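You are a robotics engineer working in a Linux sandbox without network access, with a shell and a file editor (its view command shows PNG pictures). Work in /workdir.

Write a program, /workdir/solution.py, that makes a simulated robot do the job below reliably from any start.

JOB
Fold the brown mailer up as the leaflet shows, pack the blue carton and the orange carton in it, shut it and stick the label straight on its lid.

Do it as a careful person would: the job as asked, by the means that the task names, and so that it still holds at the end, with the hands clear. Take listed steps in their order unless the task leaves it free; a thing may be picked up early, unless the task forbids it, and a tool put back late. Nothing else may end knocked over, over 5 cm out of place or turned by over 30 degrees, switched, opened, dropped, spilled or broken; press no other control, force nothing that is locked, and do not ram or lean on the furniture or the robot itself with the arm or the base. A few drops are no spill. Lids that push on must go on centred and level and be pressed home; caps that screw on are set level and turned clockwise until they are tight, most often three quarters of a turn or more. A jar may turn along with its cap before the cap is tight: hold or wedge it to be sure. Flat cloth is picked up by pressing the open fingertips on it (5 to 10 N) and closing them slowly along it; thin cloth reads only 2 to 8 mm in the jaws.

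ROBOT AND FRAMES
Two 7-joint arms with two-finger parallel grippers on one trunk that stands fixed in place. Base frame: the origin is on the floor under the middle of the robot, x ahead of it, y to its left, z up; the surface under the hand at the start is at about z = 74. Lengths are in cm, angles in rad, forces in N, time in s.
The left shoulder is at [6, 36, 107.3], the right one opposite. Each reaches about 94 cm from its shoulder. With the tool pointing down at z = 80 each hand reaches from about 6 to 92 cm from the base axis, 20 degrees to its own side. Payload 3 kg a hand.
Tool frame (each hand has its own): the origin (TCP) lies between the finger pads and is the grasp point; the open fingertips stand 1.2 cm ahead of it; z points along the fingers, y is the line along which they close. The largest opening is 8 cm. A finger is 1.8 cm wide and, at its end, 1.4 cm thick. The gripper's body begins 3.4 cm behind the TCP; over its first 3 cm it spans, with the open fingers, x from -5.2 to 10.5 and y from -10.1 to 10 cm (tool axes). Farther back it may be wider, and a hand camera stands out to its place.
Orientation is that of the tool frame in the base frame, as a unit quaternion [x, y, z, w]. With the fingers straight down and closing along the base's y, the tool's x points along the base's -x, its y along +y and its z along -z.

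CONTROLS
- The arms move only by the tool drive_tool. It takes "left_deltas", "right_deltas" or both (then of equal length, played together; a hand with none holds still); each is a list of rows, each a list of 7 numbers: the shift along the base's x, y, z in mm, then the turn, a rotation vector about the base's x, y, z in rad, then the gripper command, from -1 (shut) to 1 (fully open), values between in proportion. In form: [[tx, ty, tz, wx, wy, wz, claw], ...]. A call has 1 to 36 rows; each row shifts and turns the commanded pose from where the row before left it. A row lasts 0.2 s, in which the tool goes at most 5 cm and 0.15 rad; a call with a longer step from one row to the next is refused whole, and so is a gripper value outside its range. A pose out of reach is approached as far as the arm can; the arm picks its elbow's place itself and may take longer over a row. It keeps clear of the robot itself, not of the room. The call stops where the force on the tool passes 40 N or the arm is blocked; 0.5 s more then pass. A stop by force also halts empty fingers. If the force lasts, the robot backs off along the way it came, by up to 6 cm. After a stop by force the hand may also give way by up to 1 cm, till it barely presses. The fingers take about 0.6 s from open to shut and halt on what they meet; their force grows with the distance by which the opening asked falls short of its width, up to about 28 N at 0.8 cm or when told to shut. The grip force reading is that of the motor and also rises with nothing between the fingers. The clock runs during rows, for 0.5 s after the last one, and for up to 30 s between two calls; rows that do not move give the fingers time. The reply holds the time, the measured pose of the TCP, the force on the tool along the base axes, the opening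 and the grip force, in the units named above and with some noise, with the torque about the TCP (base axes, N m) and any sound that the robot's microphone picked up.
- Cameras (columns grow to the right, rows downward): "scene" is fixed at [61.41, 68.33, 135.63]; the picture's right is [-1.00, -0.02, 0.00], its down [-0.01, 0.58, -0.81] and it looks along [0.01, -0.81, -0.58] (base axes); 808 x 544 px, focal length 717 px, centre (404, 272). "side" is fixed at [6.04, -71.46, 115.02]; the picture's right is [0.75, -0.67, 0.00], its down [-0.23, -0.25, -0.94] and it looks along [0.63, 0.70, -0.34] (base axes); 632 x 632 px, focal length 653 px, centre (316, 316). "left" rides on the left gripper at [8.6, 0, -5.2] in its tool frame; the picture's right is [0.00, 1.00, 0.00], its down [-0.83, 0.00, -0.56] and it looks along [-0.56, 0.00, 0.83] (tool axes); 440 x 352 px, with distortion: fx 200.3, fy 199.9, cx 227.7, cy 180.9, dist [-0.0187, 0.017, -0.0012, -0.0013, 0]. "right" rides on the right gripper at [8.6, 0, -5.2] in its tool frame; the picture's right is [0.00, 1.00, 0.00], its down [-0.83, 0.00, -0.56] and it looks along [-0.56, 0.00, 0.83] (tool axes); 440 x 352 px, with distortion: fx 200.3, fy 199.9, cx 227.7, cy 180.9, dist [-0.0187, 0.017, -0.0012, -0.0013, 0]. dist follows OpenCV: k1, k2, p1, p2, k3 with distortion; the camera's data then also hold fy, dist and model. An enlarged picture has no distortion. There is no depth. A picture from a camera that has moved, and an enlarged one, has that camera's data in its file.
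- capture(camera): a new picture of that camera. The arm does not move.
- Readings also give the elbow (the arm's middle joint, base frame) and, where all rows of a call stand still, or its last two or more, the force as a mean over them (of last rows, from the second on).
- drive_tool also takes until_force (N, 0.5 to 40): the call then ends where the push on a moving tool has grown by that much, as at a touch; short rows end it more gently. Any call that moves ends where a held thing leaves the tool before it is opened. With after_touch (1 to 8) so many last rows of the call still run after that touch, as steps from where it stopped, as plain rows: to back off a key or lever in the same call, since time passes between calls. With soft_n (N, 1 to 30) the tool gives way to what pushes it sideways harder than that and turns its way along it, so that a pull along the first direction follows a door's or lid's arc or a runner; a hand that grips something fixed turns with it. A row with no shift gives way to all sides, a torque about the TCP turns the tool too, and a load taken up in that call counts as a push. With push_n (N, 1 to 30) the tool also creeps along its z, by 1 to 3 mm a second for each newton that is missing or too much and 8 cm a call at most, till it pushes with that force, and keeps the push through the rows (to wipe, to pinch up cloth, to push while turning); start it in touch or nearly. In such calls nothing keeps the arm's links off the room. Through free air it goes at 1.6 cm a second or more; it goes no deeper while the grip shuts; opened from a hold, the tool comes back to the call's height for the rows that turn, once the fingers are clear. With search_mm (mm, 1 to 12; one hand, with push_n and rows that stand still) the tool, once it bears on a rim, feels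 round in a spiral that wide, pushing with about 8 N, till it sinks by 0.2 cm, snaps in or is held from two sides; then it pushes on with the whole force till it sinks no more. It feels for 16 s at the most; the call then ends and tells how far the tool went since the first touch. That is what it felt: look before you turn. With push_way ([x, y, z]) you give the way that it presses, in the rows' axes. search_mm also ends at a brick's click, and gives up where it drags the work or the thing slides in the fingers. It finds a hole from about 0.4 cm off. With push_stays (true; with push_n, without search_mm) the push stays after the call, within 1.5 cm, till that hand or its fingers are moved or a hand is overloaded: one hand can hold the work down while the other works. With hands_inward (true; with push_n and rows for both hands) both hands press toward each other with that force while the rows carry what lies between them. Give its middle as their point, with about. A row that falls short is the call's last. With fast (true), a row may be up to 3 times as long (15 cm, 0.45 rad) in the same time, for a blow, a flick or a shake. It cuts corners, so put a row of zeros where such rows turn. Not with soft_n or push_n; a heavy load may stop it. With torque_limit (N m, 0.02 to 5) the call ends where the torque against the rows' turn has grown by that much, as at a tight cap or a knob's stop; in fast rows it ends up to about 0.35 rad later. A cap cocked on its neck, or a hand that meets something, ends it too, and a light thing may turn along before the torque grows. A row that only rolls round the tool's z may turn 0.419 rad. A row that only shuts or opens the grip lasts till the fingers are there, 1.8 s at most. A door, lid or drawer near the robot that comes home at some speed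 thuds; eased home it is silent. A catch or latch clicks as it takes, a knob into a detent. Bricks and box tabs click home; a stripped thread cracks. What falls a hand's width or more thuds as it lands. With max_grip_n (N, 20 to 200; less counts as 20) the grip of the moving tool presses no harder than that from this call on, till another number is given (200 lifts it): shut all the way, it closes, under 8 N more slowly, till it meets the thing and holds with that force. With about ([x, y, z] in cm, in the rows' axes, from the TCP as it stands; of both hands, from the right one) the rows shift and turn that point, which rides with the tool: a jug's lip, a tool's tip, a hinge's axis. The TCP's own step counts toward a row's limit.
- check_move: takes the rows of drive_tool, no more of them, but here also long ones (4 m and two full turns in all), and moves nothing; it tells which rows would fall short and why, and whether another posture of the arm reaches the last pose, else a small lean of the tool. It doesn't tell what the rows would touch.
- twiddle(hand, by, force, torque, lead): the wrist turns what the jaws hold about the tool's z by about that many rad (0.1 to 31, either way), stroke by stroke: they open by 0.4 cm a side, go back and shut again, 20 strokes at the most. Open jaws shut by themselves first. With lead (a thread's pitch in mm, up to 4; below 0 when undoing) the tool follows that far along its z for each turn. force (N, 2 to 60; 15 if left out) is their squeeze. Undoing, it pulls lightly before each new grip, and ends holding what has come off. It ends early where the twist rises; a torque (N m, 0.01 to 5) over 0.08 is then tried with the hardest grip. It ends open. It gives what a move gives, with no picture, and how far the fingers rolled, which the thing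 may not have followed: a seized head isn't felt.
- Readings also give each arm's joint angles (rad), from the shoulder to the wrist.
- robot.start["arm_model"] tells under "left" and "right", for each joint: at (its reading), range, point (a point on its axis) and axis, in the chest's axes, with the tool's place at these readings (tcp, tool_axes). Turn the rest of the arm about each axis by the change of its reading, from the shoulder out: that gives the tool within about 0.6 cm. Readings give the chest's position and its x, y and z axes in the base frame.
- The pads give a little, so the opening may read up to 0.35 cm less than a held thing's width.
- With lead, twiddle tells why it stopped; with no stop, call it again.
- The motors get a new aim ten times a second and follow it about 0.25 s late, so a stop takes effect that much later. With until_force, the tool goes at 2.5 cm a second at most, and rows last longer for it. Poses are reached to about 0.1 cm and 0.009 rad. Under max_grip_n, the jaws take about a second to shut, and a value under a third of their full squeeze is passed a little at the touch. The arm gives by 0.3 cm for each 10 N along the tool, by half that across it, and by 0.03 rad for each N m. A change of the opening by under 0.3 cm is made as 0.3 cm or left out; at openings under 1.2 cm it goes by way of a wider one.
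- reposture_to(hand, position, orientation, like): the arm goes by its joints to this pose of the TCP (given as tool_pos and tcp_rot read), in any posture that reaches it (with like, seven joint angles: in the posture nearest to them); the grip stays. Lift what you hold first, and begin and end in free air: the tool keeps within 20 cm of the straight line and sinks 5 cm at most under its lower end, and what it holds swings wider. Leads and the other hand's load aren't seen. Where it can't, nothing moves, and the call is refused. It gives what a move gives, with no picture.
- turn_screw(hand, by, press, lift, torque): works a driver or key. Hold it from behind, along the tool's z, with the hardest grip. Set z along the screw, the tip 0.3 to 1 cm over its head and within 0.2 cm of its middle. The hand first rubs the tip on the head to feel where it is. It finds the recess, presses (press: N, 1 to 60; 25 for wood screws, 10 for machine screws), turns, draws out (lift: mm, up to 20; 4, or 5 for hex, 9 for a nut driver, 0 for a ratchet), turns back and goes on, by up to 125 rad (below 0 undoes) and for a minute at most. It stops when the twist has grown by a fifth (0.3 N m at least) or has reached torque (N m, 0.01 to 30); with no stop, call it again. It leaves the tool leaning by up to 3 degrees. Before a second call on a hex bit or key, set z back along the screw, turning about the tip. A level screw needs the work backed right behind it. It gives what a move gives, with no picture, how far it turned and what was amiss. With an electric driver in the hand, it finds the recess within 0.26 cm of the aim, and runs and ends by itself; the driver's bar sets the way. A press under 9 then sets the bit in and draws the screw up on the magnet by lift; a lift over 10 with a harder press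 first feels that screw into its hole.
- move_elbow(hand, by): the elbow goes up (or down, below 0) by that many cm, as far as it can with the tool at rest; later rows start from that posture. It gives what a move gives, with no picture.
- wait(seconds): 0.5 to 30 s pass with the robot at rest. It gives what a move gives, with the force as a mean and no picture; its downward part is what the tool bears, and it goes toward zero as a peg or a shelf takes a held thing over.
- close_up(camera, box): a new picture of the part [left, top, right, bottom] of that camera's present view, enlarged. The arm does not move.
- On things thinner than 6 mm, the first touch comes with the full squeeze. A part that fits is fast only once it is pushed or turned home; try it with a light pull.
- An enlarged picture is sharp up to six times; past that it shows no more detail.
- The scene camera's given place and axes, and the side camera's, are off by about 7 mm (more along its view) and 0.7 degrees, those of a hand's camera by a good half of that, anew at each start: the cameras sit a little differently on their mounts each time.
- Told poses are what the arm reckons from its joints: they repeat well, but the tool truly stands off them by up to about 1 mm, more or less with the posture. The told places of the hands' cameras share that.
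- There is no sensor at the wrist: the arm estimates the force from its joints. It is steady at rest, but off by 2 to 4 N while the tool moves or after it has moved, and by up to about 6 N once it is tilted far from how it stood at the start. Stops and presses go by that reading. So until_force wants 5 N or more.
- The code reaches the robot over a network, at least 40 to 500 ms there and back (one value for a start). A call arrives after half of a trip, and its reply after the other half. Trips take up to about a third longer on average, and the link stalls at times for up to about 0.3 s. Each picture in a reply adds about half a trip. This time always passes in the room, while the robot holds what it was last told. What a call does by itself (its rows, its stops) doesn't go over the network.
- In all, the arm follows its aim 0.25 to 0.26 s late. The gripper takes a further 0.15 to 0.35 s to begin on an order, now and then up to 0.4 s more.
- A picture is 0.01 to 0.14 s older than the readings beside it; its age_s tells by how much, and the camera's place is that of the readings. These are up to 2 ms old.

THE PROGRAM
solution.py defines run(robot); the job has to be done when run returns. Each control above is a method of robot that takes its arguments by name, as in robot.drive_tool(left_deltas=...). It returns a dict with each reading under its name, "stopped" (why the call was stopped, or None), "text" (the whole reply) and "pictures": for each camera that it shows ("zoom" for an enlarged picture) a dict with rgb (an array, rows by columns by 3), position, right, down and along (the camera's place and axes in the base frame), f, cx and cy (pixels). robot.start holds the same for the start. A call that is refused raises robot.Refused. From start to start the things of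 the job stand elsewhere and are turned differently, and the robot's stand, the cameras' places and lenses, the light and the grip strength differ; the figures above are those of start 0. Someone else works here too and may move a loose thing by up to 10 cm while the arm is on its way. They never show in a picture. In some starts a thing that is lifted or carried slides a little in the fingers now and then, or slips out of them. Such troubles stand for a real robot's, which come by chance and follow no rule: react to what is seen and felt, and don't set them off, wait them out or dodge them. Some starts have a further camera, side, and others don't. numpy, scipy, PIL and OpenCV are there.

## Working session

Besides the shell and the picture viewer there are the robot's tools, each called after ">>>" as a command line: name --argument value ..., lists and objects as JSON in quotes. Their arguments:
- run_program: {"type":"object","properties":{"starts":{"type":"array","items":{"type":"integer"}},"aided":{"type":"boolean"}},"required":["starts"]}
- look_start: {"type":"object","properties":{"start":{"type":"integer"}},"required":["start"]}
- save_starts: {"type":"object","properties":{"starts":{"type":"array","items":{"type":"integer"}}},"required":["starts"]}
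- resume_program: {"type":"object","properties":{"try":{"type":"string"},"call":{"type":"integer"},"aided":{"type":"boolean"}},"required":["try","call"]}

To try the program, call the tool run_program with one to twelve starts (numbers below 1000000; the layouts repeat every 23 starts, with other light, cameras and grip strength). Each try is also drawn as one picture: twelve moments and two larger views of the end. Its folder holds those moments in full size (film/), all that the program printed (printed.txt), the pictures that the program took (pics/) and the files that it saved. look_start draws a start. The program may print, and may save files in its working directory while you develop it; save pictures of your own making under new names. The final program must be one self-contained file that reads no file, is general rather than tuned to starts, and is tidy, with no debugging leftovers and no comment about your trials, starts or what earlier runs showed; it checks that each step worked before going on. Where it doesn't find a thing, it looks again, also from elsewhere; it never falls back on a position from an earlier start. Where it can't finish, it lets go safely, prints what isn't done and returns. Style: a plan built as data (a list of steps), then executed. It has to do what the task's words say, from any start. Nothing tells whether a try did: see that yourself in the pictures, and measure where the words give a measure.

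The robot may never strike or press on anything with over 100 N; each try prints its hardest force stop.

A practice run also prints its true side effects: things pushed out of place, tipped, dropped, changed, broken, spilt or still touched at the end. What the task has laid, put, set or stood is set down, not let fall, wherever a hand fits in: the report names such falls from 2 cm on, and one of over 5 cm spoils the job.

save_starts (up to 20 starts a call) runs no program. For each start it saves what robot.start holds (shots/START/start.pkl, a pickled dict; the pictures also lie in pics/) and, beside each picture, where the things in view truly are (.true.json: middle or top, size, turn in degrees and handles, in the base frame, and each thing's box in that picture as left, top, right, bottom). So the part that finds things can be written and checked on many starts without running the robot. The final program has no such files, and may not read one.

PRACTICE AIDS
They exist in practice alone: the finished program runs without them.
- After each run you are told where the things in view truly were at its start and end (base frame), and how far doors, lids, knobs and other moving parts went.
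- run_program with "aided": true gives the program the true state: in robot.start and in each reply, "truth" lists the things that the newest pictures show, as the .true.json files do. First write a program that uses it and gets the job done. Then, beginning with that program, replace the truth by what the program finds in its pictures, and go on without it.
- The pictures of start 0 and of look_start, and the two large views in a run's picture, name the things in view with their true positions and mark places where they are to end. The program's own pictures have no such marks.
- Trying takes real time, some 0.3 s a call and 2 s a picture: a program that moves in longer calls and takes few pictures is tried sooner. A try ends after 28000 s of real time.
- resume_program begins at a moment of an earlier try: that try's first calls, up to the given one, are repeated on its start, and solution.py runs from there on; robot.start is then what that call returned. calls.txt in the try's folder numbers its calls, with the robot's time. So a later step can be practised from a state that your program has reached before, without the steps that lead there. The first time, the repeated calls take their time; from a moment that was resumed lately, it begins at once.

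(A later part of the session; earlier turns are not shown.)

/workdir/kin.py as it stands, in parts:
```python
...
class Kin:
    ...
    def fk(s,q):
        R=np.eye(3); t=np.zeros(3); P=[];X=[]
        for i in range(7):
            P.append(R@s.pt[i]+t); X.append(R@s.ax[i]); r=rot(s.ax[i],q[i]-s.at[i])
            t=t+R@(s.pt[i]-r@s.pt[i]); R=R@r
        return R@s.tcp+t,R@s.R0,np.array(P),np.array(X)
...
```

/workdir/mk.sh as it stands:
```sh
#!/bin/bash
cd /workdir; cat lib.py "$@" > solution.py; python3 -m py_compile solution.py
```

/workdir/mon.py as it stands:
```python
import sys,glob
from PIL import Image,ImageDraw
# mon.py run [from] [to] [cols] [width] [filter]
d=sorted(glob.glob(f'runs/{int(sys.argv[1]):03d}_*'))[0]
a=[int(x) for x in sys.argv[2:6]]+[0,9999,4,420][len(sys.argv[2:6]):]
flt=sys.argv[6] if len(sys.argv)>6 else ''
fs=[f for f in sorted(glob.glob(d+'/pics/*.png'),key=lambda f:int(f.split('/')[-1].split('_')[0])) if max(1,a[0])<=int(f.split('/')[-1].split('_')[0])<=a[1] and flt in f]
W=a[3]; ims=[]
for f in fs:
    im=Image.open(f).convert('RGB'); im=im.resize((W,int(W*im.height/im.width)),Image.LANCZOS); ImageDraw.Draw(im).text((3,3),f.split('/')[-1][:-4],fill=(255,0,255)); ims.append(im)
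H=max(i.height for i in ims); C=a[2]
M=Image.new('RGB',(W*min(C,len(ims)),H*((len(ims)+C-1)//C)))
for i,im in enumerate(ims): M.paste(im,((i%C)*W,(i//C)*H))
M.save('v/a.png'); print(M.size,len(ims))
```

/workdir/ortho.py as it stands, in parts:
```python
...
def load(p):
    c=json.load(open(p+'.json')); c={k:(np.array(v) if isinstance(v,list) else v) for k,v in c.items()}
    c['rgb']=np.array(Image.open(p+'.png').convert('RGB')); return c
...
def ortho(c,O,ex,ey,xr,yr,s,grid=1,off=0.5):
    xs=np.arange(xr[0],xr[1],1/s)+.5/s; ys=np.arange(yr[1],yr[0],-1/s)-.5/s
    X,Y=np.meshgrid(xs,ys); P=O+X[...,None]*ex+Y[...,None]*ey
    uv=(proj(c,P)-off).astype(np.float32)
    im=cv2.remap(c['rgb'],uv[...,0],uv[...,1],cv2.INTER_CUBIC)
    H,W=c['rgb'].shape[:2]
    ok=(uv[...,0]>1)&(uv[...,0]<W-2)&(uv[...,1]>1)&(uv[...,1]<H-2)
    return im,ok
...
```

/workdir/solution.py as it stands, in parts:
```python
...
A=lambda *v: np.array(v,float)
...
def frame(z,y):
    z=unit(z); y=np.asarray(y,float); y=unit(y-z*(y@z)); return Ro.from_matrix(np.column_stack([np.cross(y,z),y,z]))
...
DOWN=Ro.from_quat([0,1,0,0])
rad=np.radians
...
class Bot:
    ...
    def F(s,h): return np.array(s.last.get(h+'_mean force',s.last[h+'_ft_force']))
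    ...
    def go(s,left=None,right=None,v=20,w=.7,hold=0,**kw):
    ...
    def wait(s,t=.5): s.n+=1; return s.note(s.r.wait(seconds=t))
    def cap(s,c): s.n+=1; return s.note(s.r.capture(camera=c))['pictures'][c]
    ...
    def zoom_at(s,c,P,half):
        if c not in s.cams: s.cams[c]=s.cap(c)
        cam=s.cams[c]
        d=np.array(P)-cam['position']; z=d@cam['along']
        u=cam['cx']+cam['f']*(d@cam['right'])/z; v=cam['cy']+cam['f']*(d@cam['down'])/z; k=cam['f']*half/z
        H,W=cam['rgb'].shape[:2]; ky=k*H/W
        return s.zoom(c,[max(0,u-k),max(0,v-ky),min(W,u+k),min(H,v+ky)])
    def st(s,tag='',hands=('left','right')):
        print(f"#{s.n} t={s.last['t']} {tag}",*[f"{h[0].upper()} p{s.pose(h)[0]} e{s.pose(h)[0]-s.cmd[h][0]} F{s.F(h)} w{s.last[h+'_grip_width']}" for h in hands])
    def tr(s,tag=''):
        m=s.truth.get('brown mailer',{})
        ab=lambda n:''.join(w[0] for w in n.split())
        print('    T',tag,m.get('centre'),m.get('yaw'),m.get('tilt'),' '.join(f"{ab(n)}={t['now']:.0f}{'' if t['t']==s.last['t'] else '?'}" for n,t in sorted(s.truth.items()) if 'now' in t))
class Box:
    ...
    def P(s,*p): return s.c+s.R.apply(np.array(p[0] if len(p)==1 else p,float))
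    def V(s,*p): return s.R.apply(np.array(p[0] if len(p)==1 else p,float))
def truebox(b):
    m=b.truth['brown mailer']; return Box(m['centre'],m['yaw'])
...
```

View /workdir/v/leaf.png

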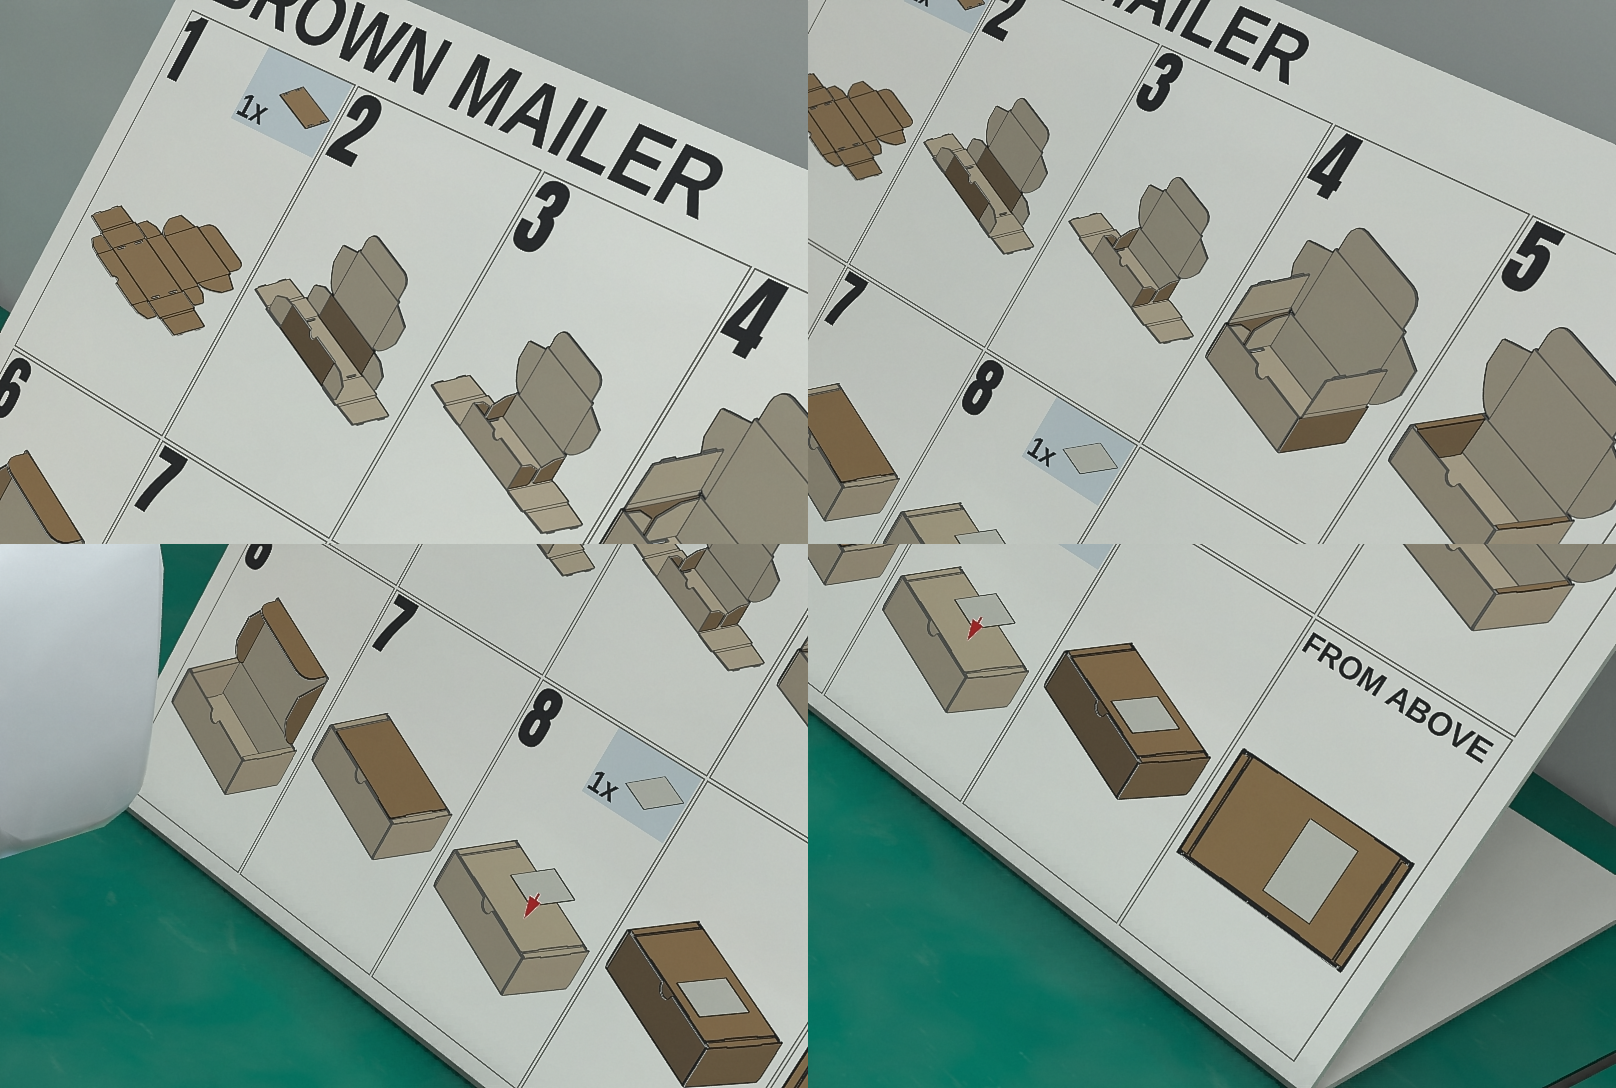

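View /workdir/v/blank.png

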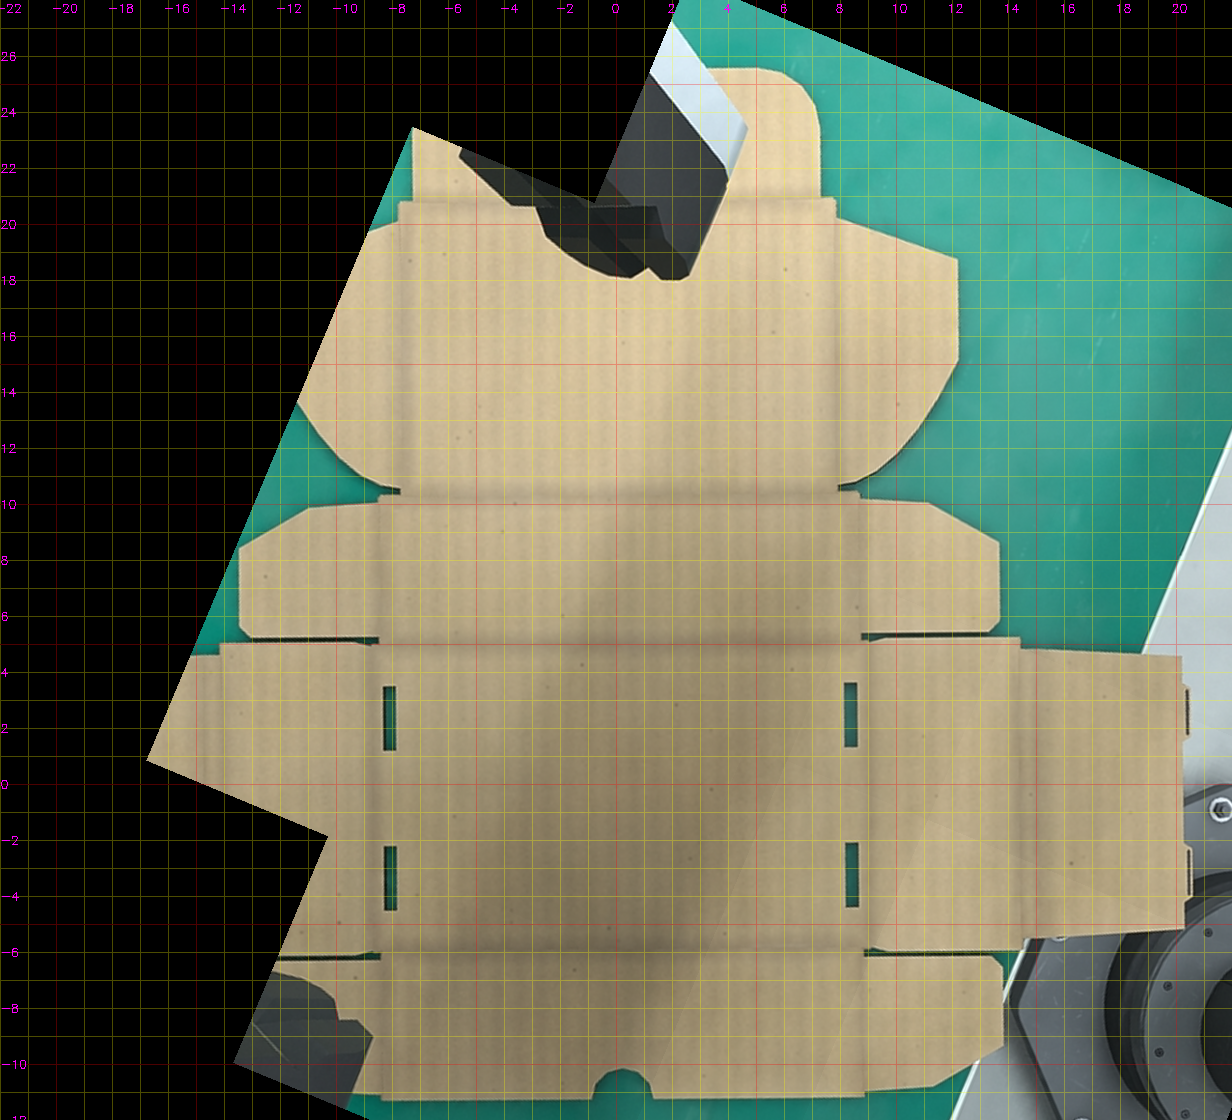

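View /workdir/v/hand.png

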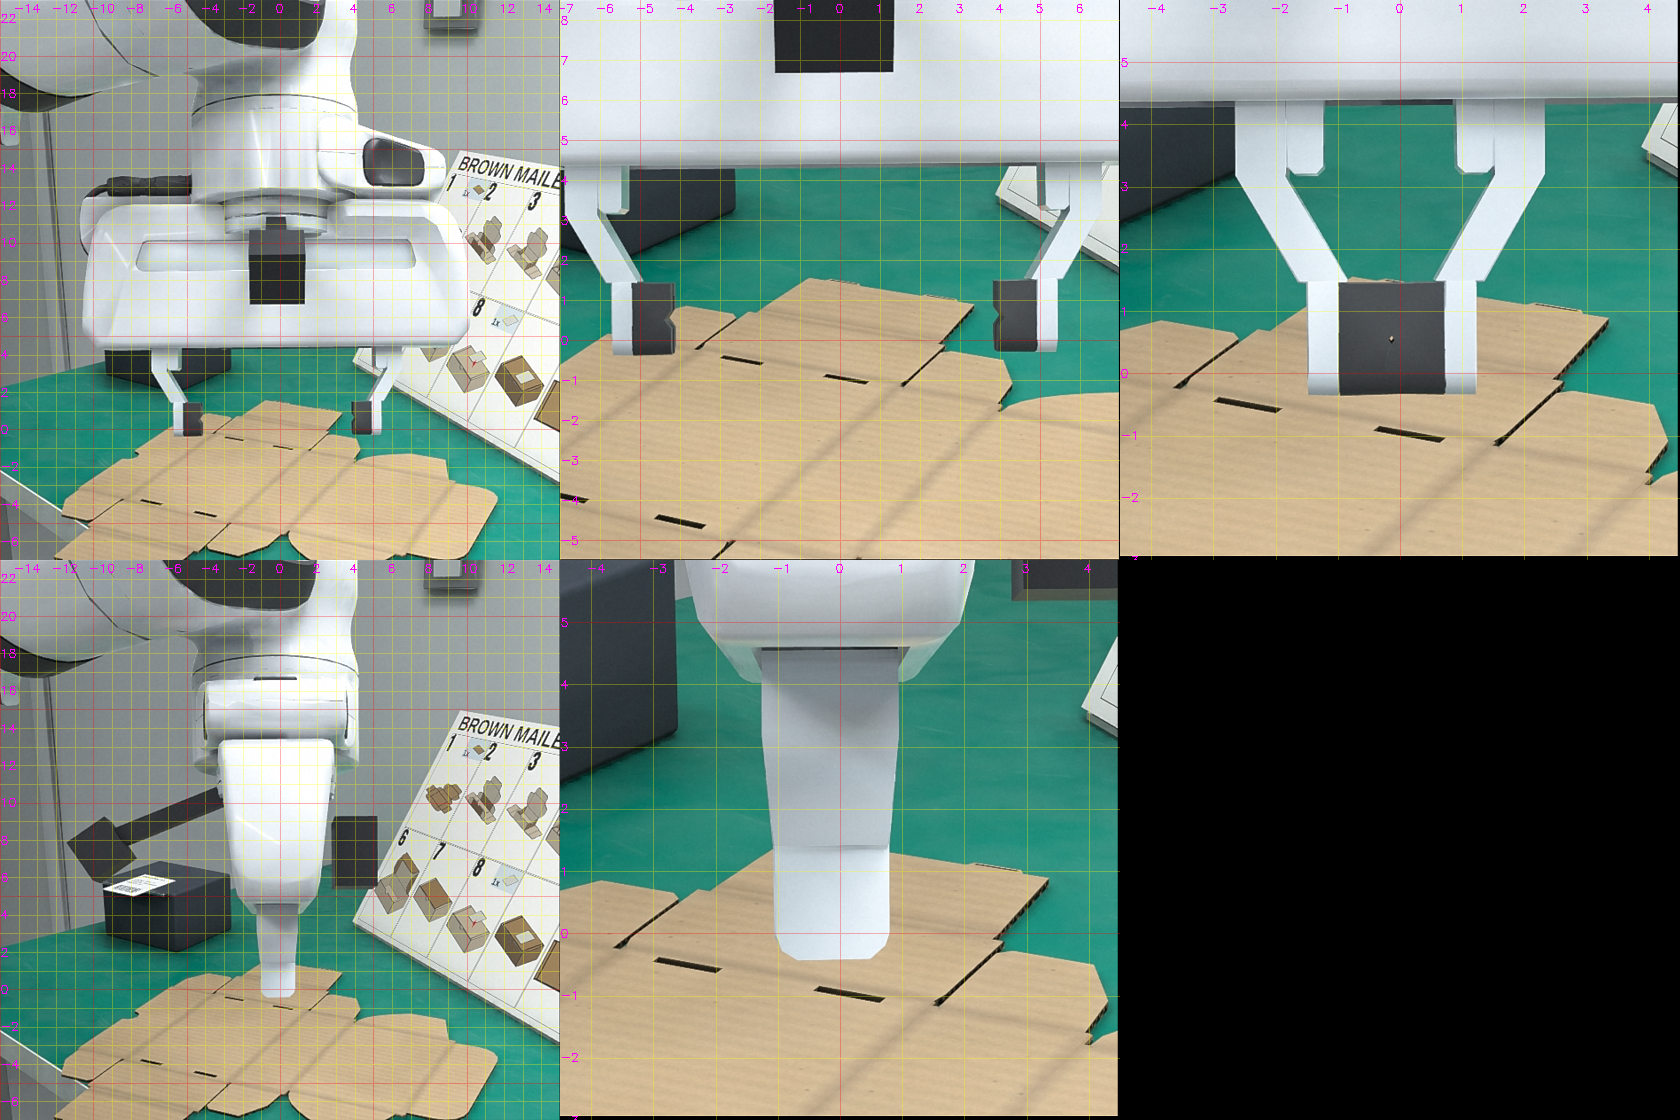

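```bash
cd /workdir && python3 -c "
import pickle,numpy as np
np.set_printoptions(precision=2,suppress=True,linewidth=200)
S=pickle.load(open('shots/0/start.pkl','rb'))
for h in ('left','right'):
    m=S['arm_model'][h]
    for k,v in m.items(): print(h,k,np.array(v).tolist())
from kin import *
for h in ('left','right'):
    K=Kin(h); print(K.fk(np.array(S[h+'_joint angles']))[:3])
"
cat > lay.py <<'E'
import json,glob,numpy as np,cv2
from ortho import *
ims=[]
for n in range(23):
    c=load(f'shots/{n}/pics/000_scene')
    im,ok=ortho(c,np.array([0,0,74.]),np.array([0,-1,0.]),np.array([1,0,0.]),(-60,60),(30,115),2.7)
    im[~ok]=0
    im=np.ascontiguousarray(im)
    for x in range(40,115,10): cv2.line(im,(0,int((115-x)*2.7)),(6,int((115-x)*2.7)),(255,255,0),1); cv2.putText(im,str(x),(7,int((115-x)*2.7)+3),0,.3,(255,255,0),1)
    cv2.line(im,(162,0),(162,229),(255,0,0),1)
    cv2.putText(im,str(n),(290,15),0,.5,(255,0,255),2); ims.append(im)
ims+= [ims[0]*0]*2
M=np.vstack([np.hstack(ims[i:i+5]) for i in range(0,25,5)])
Image.fromarray(M).save('v/b.png')
E
python3 lay.py
```

```text
left at [0.34505, 0.17226, 0.09076, 1.89787, -0.0178, 1.07268, 0.44296]
left range [[-2.86234, 2.86234], [-1.72788, 1.72788], [-2.86234, 2.86234], [0.10472, 3.03687], [-2.86234, 2.86234], [-0.57596, 3.12414], [-3.64774, 2.07694]]
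left point [[6.0, 36.0, 0.0], [6.0, 36.0, 0.0], [11.1, 34.17, 31.13], [18.46, 30.73, 29.72], [52.56, 14.71, 18.61], [52.56, 14.71, 18.61], [60.51, 10.95, 7.91]]
left axis [[0.0, 0.0, -1.0], [0.3382, 0.9411, 0.0], [-0.1612, 0.058, -0.9852], [0.4209, 0.907, -0.0155], [-0.7936, 0.3764, 0.4781], [0.4286, 0.9035, 0.0001], [0.0003, -0.0002, 1.0]]
left slides [False, False, False, False, False, False, False]
left tcp [60.5, 10.95, -2.09]
left tool_axes [[-1.0, 0.0, 0.0003], [0.0, 1.0, 0.0002], [-0.0003, 0.0002, -1.0]]
right at [0.01536, -0.23824, 0.01937, 2.44346, 0.00559, 0.93637, 0.03054]
right range [[-2.86234, 2.86234], [-1.72788, 1.72788], [-2.86234, 2.86234], [0.10472, 3.03687], [-2.86234, 2.86234], [-0.57596, 3.12414], [-3.64774, 2.07694]]
right point [[6.0, -36.0, 0.0], [6.0, -36.0, 0.0], [-1.46, -36.11, 30.71], [6.55, -35.83, 32.65], [42.35, -34.68, 16.54], [42.35, -34.68, 16.54], [51.15, -34.41, 5.84]]
right axis [[0.0, 0.0, 1.0], [-0.0153, 0.9999, 0.0], [-0.236, -0.0036, 0.9717], [-0.0341, 0.9994, -0.0046], [0.805, 0.0248, -0.5927], [-0.0307, 0.9995, 0.0], [0.0, 0.0, -1.0]]
right slides [False, False, False, False, False, False, False]
right tcp [51.15, -34.41, -4.16]
right tool_axes [[-1.0, -0.0002, 0.0], [-0.0002, 1.0, 0.0], [0.0, 0.0, -1.0]]
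(array([ 60.48,  10.89, 105.19]), array([[-1.,  0., -0.],
       [ 0.,  1., -0.],
       [ 0., -0., -1.]]), array([[  6.  ,  36.02, 107.29],
       [  6.  ,  36.02, 107.29],
       [ 11.12,  34.18, 138.42],
       [ 18.47,  30.73, 137.  ],
       [ 52.56,  14.67, 125.9 ],
       [ 52.56,  14.67, 125.9 ],
       [ 60.5 ,  10.89, 115.19]]))
(array([ 51.2 , -34.38, 103.2 ]), array([[-1., -0.,  0.],
       [-0.,  1., -0.],
       [-0., -0., -1.]]), array([[  6.  , -35.98, 107.29],
       [  6.  , -35.98, 107.29],
       [ -1.48, -36.1 , 137.99],
       [  6.53, -35.81, 139.94],
       [ 42.34, -34.65, 123.87],
       [ 42.34, -34.65, 123.87],
       [ 51.17, -34.38, 113.2 ]]))
```

View /workdir/v/b.png

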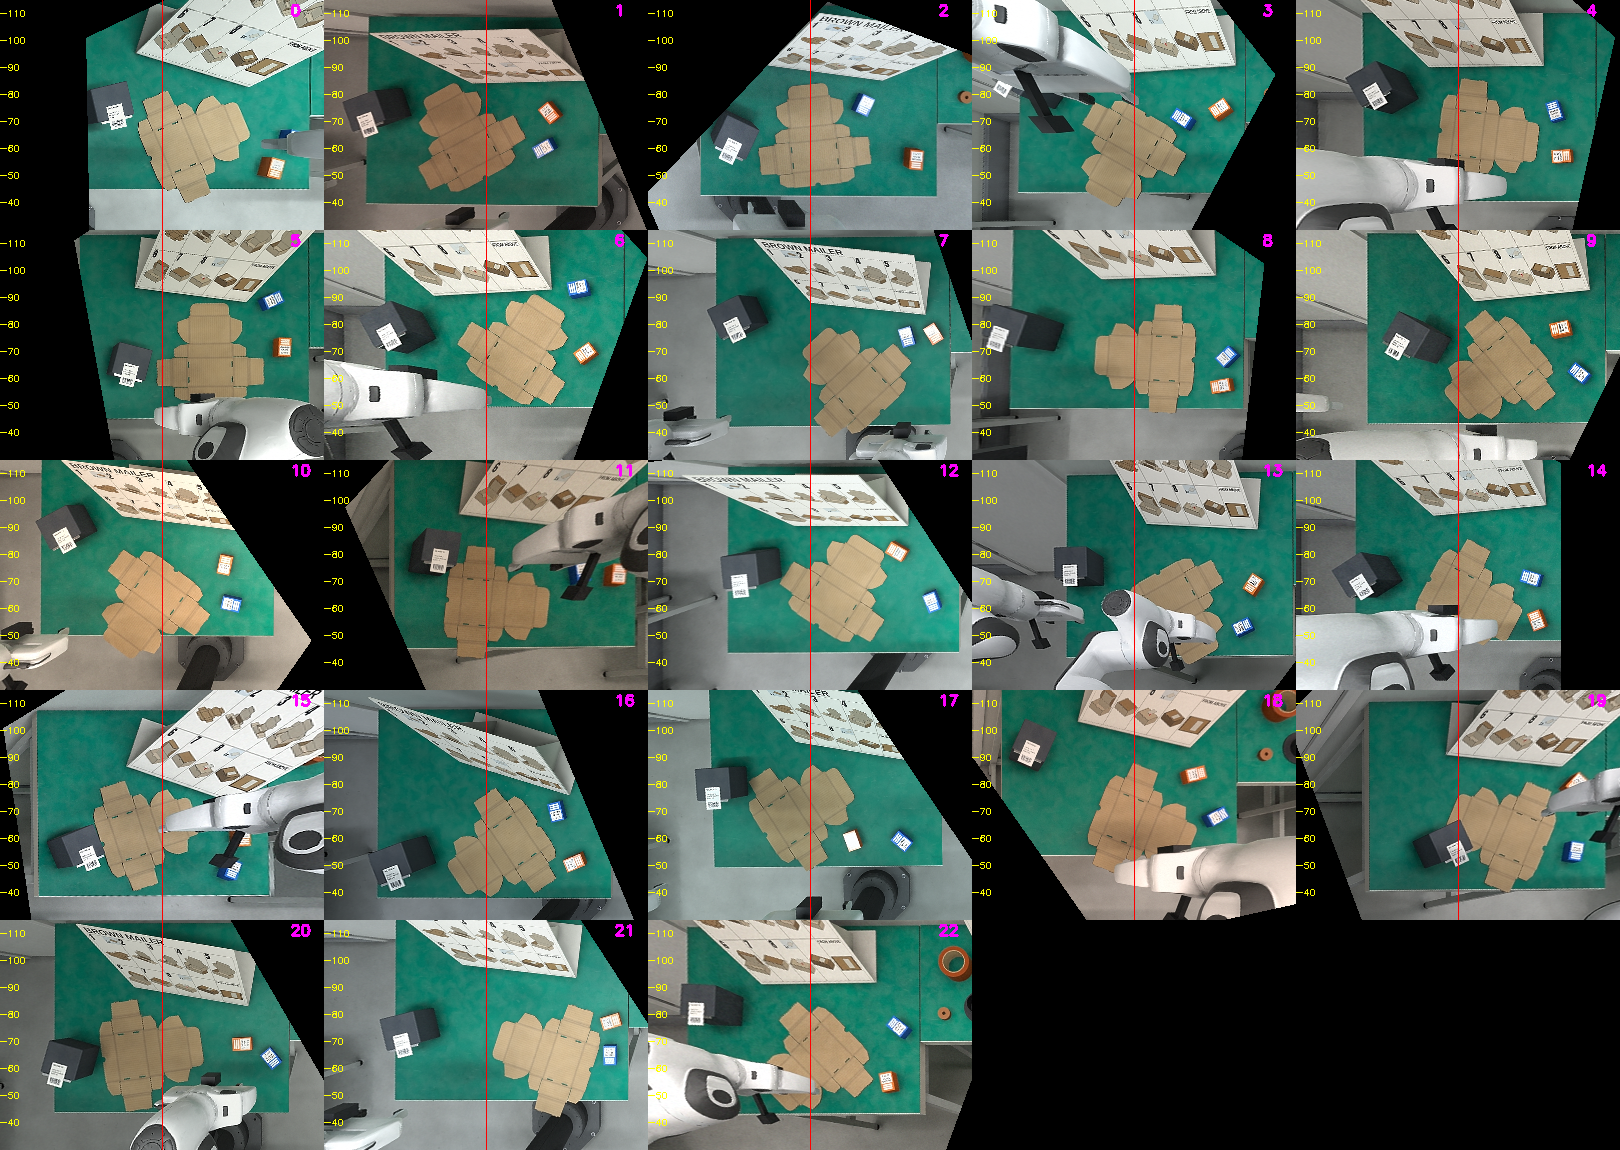

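```bash
cd /workdir
cat > e7.py <<'E'
def pincer(a,d,r,phimax=27):
    """fold plane (u inward, z up); returns TCP(u,z), lean, opening"""
    s,c=math.sin(rad(a)),math.cos(rad(a))
    n=A(-s,-c)
    K=A(-r*c,.15+r*s)+.15*n
    T=A(d,.3)
    for i in range(6):
        rel=K-T; D=np.linalg.norm(rel)
        phi=min(rad(phimax),math.atan2(rel[1],-rel[0])-math.asin(min(1,1.8/D)))
        eh=A(math.sin(phi),math.cos(phi)); ew=A(-math.cos(phi),math.sin(phi))
        T=A(d,.3+1.35*max(0,math.sin(phi)))
    W=max((.15-(T+h*eh-A(0,.15))@n)/(ew@n) for h in(0,1.8)) if ew@n>.3 else (K-T)@ew
    return T+ew*W/2+eh*1.2,np.degrees(phi),W
def run(robot):
    b=Bot(robot); b.go(left=([45,35,105],DOWN)); b.cap('side'); B=truebox(b)
    u=B.V(0,1,0); ax=np.cross([0,0,1],u); R0=frame([0,0,-1],-u)
    def fw(): return b.truth['front wall']['now']
    def p(a,press=.45,dw=0,d=3.0):
        r=np.interp(a,[0,30,60,90,120],[4.7,4.4,3.9,3.5,3.2])
        t,phi,W=pincer(a,d,r)
        R=Ro.from_rotvec(ax*rad(phi))*R0
        dw=min(dw,8-W)
        return B.P(3,-5.42+t[0],t[1]-press)+R.apply([0,dw/2,0]),R,W+dw
    q=p(-3,-1.5,1,2.0); q1=p(-3,0,1,2.0); q2=p(-3,-.05,0,3.0)
    b.go(right=[(q[0]+A(0,0,6),q[1],8),q]); b.go(right=[q1,q2],v=4,hold=1); b.st('',['right']); b.go(right=p(-3),v=4,hold=2); b.st('',['right']); b.tr()
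    b.zoom_at('side',B.P(3,-6,2),10)
    a0=-3
    for a in (10,20,30,45,60,75,90,105,120):
        r=b.go(right=[p(x) for x in np.linspace(a0,a,6)[1:]],v=2,w=.25,hold=2); hi=fw(); F=b.F('right'); tl=b.truth['brown mailer']['tilt']
        print(a,round(hi,1),'F',F.round(1),'M',b.last['right_moment'],'W',round(b.g['right'],2),b.last['right_grip_width'],b.last['right_grasp_force'],tl,b.truth['brown mailer']['centre'])
        if a in(30,90,120): b.zoom_at('side',B.P(3,-6,2),10)
        if r['stopped'] or hi<a-35: break
        a0=a
        if a in(60,90,120):
            b.go(right=p(a,dw=4),v=3,hold=2); lo=fw(); b.wait(3); print('   released',lo,fw(),b.F('right').round(1),b.last['right_moment'])
    q=b.cmd['right']; b.go(right=(q[0]+q[1].apply([0,0,-7]),None,None),v=5)
    for t in (1,5,10,20): b.wait(t); print(t,fw())
    b.cap('side'); b.tr()
E
./mk.sh e7.py; python3 -c "
from solution import *
for a in (-3,10,20,30,45,60,75,90,105,120): print(a,pincer(a,3,np.interp(a,[0,30,60,90,120],[4.7,4.4,3.9,3.5,3.2])))"
```

```text
-3 (array([-0.93,  0.31]), np.float64(-17.57169649177416), np.float64(7.4918610869947955))
10 (array([-0.83,  0.85]), np.float64(-9.956670954512644), np.float64(7.355722888115237))
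20 (array([-0.66,  1.22]), np.float64(-4.376271221044814), np.float64(7.163454324881142))
30 (array([-0.44,  1.57]), np.float64(0.834110554512719), np.float64(6.9124358437410445))
45 (array([0.01, 2.02]), np.float64(6.691502229795659), np.float64(6.293079165807368))
60 (array([0.52, 2.31]), np.float64(11.604357157866728), np.float64(5.555382107498888))
75 (array([1.03, 2.46]), np.float64(15.666219007192828), np.float64(4.765449020780547))
90 (array([1.52, 2.47]), np.float64(18.161228747718496), np.float64(3.905610705058668))
105 (array([1.96, 2.36]), np.float64(18.89011477408404), np.float64(3.024920167918256))
120 (array([2.08, 2.16]), np.float64(15.585311945999516), np.float64(2.572712600556883))
```

>>> resume_program --try "015_start2" --call 4 --aided true

```text
start 2: the program ran to its end; ended at 74 s after 19 calls; force stops 1, the hardest at 40 N; side effects: pk mailer front is still touched; picture: runs/019_start2/film.png
truly, at the start (base frame, cm): brown mailer middle [58.9, -1.4, 74.1], turned -84.0 degrees; blue carton middle [77.7, -18.1, 75.1], turned 65.0 degrees; brown mailer inside top [59.3, -1.3, 74.3], turned -84.0 degrees; orange carton middle [58.6, -36.2, 75.1], turned 85.0 degrees; label middle [63.8, 31.1, 81.5], turned -115.0 degrees; brown mailer right front ear middle [52.2, -13.0, 74.1], turned to -0.0 degrees (shut 90.0, open 0.0); brown mailer right inner wall middle [60.7, -18.7, 74.1], turned to 0.0 degrees (shut 90.0, open 0.0); brown mailer right wall top middle [60.4, -15.8, 74.1], turned to 0.0 degrees (shut 90.0, open 0.0); brown mailer right outer wall middle [60.1, -12.8, 74.1], turned to -0.0 degrees (shut 90.0, open 0.0); label feeder middle [67.9, 29.1, 77.7], turned -115.0 degrees; brown mailer front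 wall middle [50.9, -2.2, 74.1], turned to 0.0 degrees (shut 90.0, open 0.0); brown mailer right back ear middle [67.9, -11.3, 74.1], turned to 0.0 degrees (shut 90.0, open 0.0); brown mailer left inner wall middle [57.0, 15.9, 74.1], turned to 0.0 degrees (shut 90.0, open 0.0); brown mailer back wall middle [66.9, -0.5, 74.1], turned to -0.0 degrees (shut 90.0, open 0.0); brown mailer left wall top middle [57.3, 13.0, 74.1], turned to 0.0 degrees (shut 90.0, open 0.0); brown mailer left back ear middle [65.6, 10.3, 74.1], turned to 0.0 degrees (shut 90.0, open 0.0)
truly, at the end (base frame, cm): brown mailer middle [50.8, -2.1, 79.9], turned -84.0 degrees; blue carton middle [77.7, -18.1, 75.1], turned 65.0 degrees; brown mailer inside top [51.3, -2.0, 80.0], turned -84.0 degrees; orange carton middle [58.6, -36.2, 75.1], turned 85.0 degrees; label middle [63.8, 31.1, 81.5], turned -115.0 degrees; brown mailer front wall middle [43.6, -2.8, 83.0], turned to 18.7 degrees (shut 90.0, open 0.0); brown mailer right front ear middle [44.8, -13.6, 82.9], turned to 0.1 degrees (shut 90.0, open 0.0); brown mailer right outer wall middle [52.0, -13.5, 79.9], turned to 0.0 degrees (shut 90.0, open 0.0); brown mailer right wall top middle [52.4, -16.5, 79.9], turned to -0.0 degrees (shut 90.0, open 0.0); brown mailer left front ear middle [42.5, 8.0, 82.9], turned to 0.1 degrees (shut 90.0, open 0.0); brown mailer back wall middle [58.6, -1.3, 77.8], turned to 2.5 degrees (shut 90.0, open 0.0); brown mailer right inner wall middle [52.7, -19.4, 79.9], turned to 0.0 degrees (shut 90.0, open 0.0); brown mailer left outer wall middle [49.6, 9.4, 79.9], turned to 0.0 degrees (shut 90.0, open 0.0); brown mailer right back ear middle [59.6, -12.1, 77.8], turned to 0.2 degrees (shut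 90.0, open 0.0); brown mailer left wall top middle [49.3, 12.3, 79.9], turned to -0.0 degrees (shut 90.0, open 0.0); brown mailer left back ear middle [57.3, 9.5, 77.8], turned to 0.1 degrees (shut 90.0, open 0.0)
truly, parts that move: brown mailer right front ear turns from 90 (shut) to 0 (open) degrees: -0 at the start, -0 to 0.1 on the way, 0.1 at the end; brown mailer right inner wall turns from 90 (shut) to 0 (open) degrees: 0 at the start, 0 to 0 on the way, 0 at the end; brown mailer right wall top turns from 90 (shut) to 0 (open) degrees: 0 at the start, 0 to 0 on the way, -0 at the end; brown mailer right outer wall turns from 90 (shut) to 0 (open) degrees: -0 at the start, -0 to 0.2 on the way, 0 at the end; brown mailer front wall turns from 90 (shut) to 0 (open) degrees: 0 at the start, -1 to 38 on the way, 18.7 at the end; brown mailer right back ear turns from 90 (shut) to 0 (open) degrees: 0 at the start, 0 to 0.3 on the way, 0.2 at the end; brown mailer left inner wall turns from 90 (shut) to 0 (open) degrees: 0 at the start, 0 to 0 on the way, 0 at the end; brown mailer back wall turns from 90 (shut) to 0 (open) degrees: -0 at the start, -0.2 to 2.5 on the way, 2.5 at the end
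#4 t=18.1  R p[43.33 -5.98 74.37] e[-0.06 -0.03  0.01] F[-0.1 -0.2  2. ] w7.48
#5 t=19.6  R p[43.31 -5.95 74.29] e[-0.08 -0.    0.43] F[-3.96 -4.23 11.49] w7.46
    T  [49.4, -2.3, 74.1] -84.0 0 bw=0 fw=0 lbe=0 lfe=0 liw=0? llw=0? low=0 lwt=-0 l=0? rbe=0 rfe=0 riw=0 rlw=0? row=0 rwt=-0 tf=0?
10 7.0 F [-5.5 -3.6  8.1] M [0.13, -0.79, -0.14] W 7.36 7.43 0.1 0 [49.5, -2.2, 74.1]
20 16.2 F [-2.6 -0.9  6.6] M [0.15, -0.68, -0.32] W 7.16 7.24 2.3 0 [49.5, -2.2, 74.1]
30 24.5 F [-3.8 -1.3  6.9] M [0.05, -0.71, -0.1] W 6.91 7.11 3.2 0 [49.6, -2.2, 74.1]
45 37.5 F [-4.  -0.4  6. ] M [0.09, -0.7, -0.06] W 6.29 6.48 3.0 0 [49.6, -2.2, 74.1]
  STOP 31.4 stopped in row 3 (right hand): the force on the tool passed its limit at 40 N (the readings are from after the stop); the commanded pose is now the measured one
60 38.0 F [-2.6 -0.7  3.9] M [0.12, -0.48, -0.13] W 5.56 6.05 3.1 1 [49.8, -2.2, 74.3]
1 18.7
5 18.7
10 18.7
20 18.7
    T  [50.8, -2.1, 79.9] -84.0 16 bw=2 fw=19 lbe=0 lfe=0 liw=0? llw=0? low=0 lwt=-0 l=0? rbe=0 rfe=0 riw=0 rlw=0? row=0 rwt=-0 tf=0?
```

```bash
cd /workdir && python3 mon.py 19 0 999 2 700; cat runs/019*/calls.txt | cut -c1-200
```

```text
(1400, 2100) 5
1 3.2 s drive_tool
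2 5.4 s drive_tool
3 8.4 s drive_tool
4 9.6 s drive_tool
5 12.9 s drive_tool
6 13.2 s capture
7 16.3 s drive_tool
8 18.1 s drive_tool
9 19.6 s drive_tool
10 19.9 s capture
11 20.5 s close_up
12 22.9 s drive_tool
13 25.2 s drive_tool
14 27.4 s drive_tool
15 27.7 s close_up
16 30.1 s drive_tool
17 31.4 s drive_tool
18 33.6 s drive_tool
19 35.5 s wait
20 41.3 s wait
21 52.2 s wait
22 73.0 s wait
23 73.4 s capture
```

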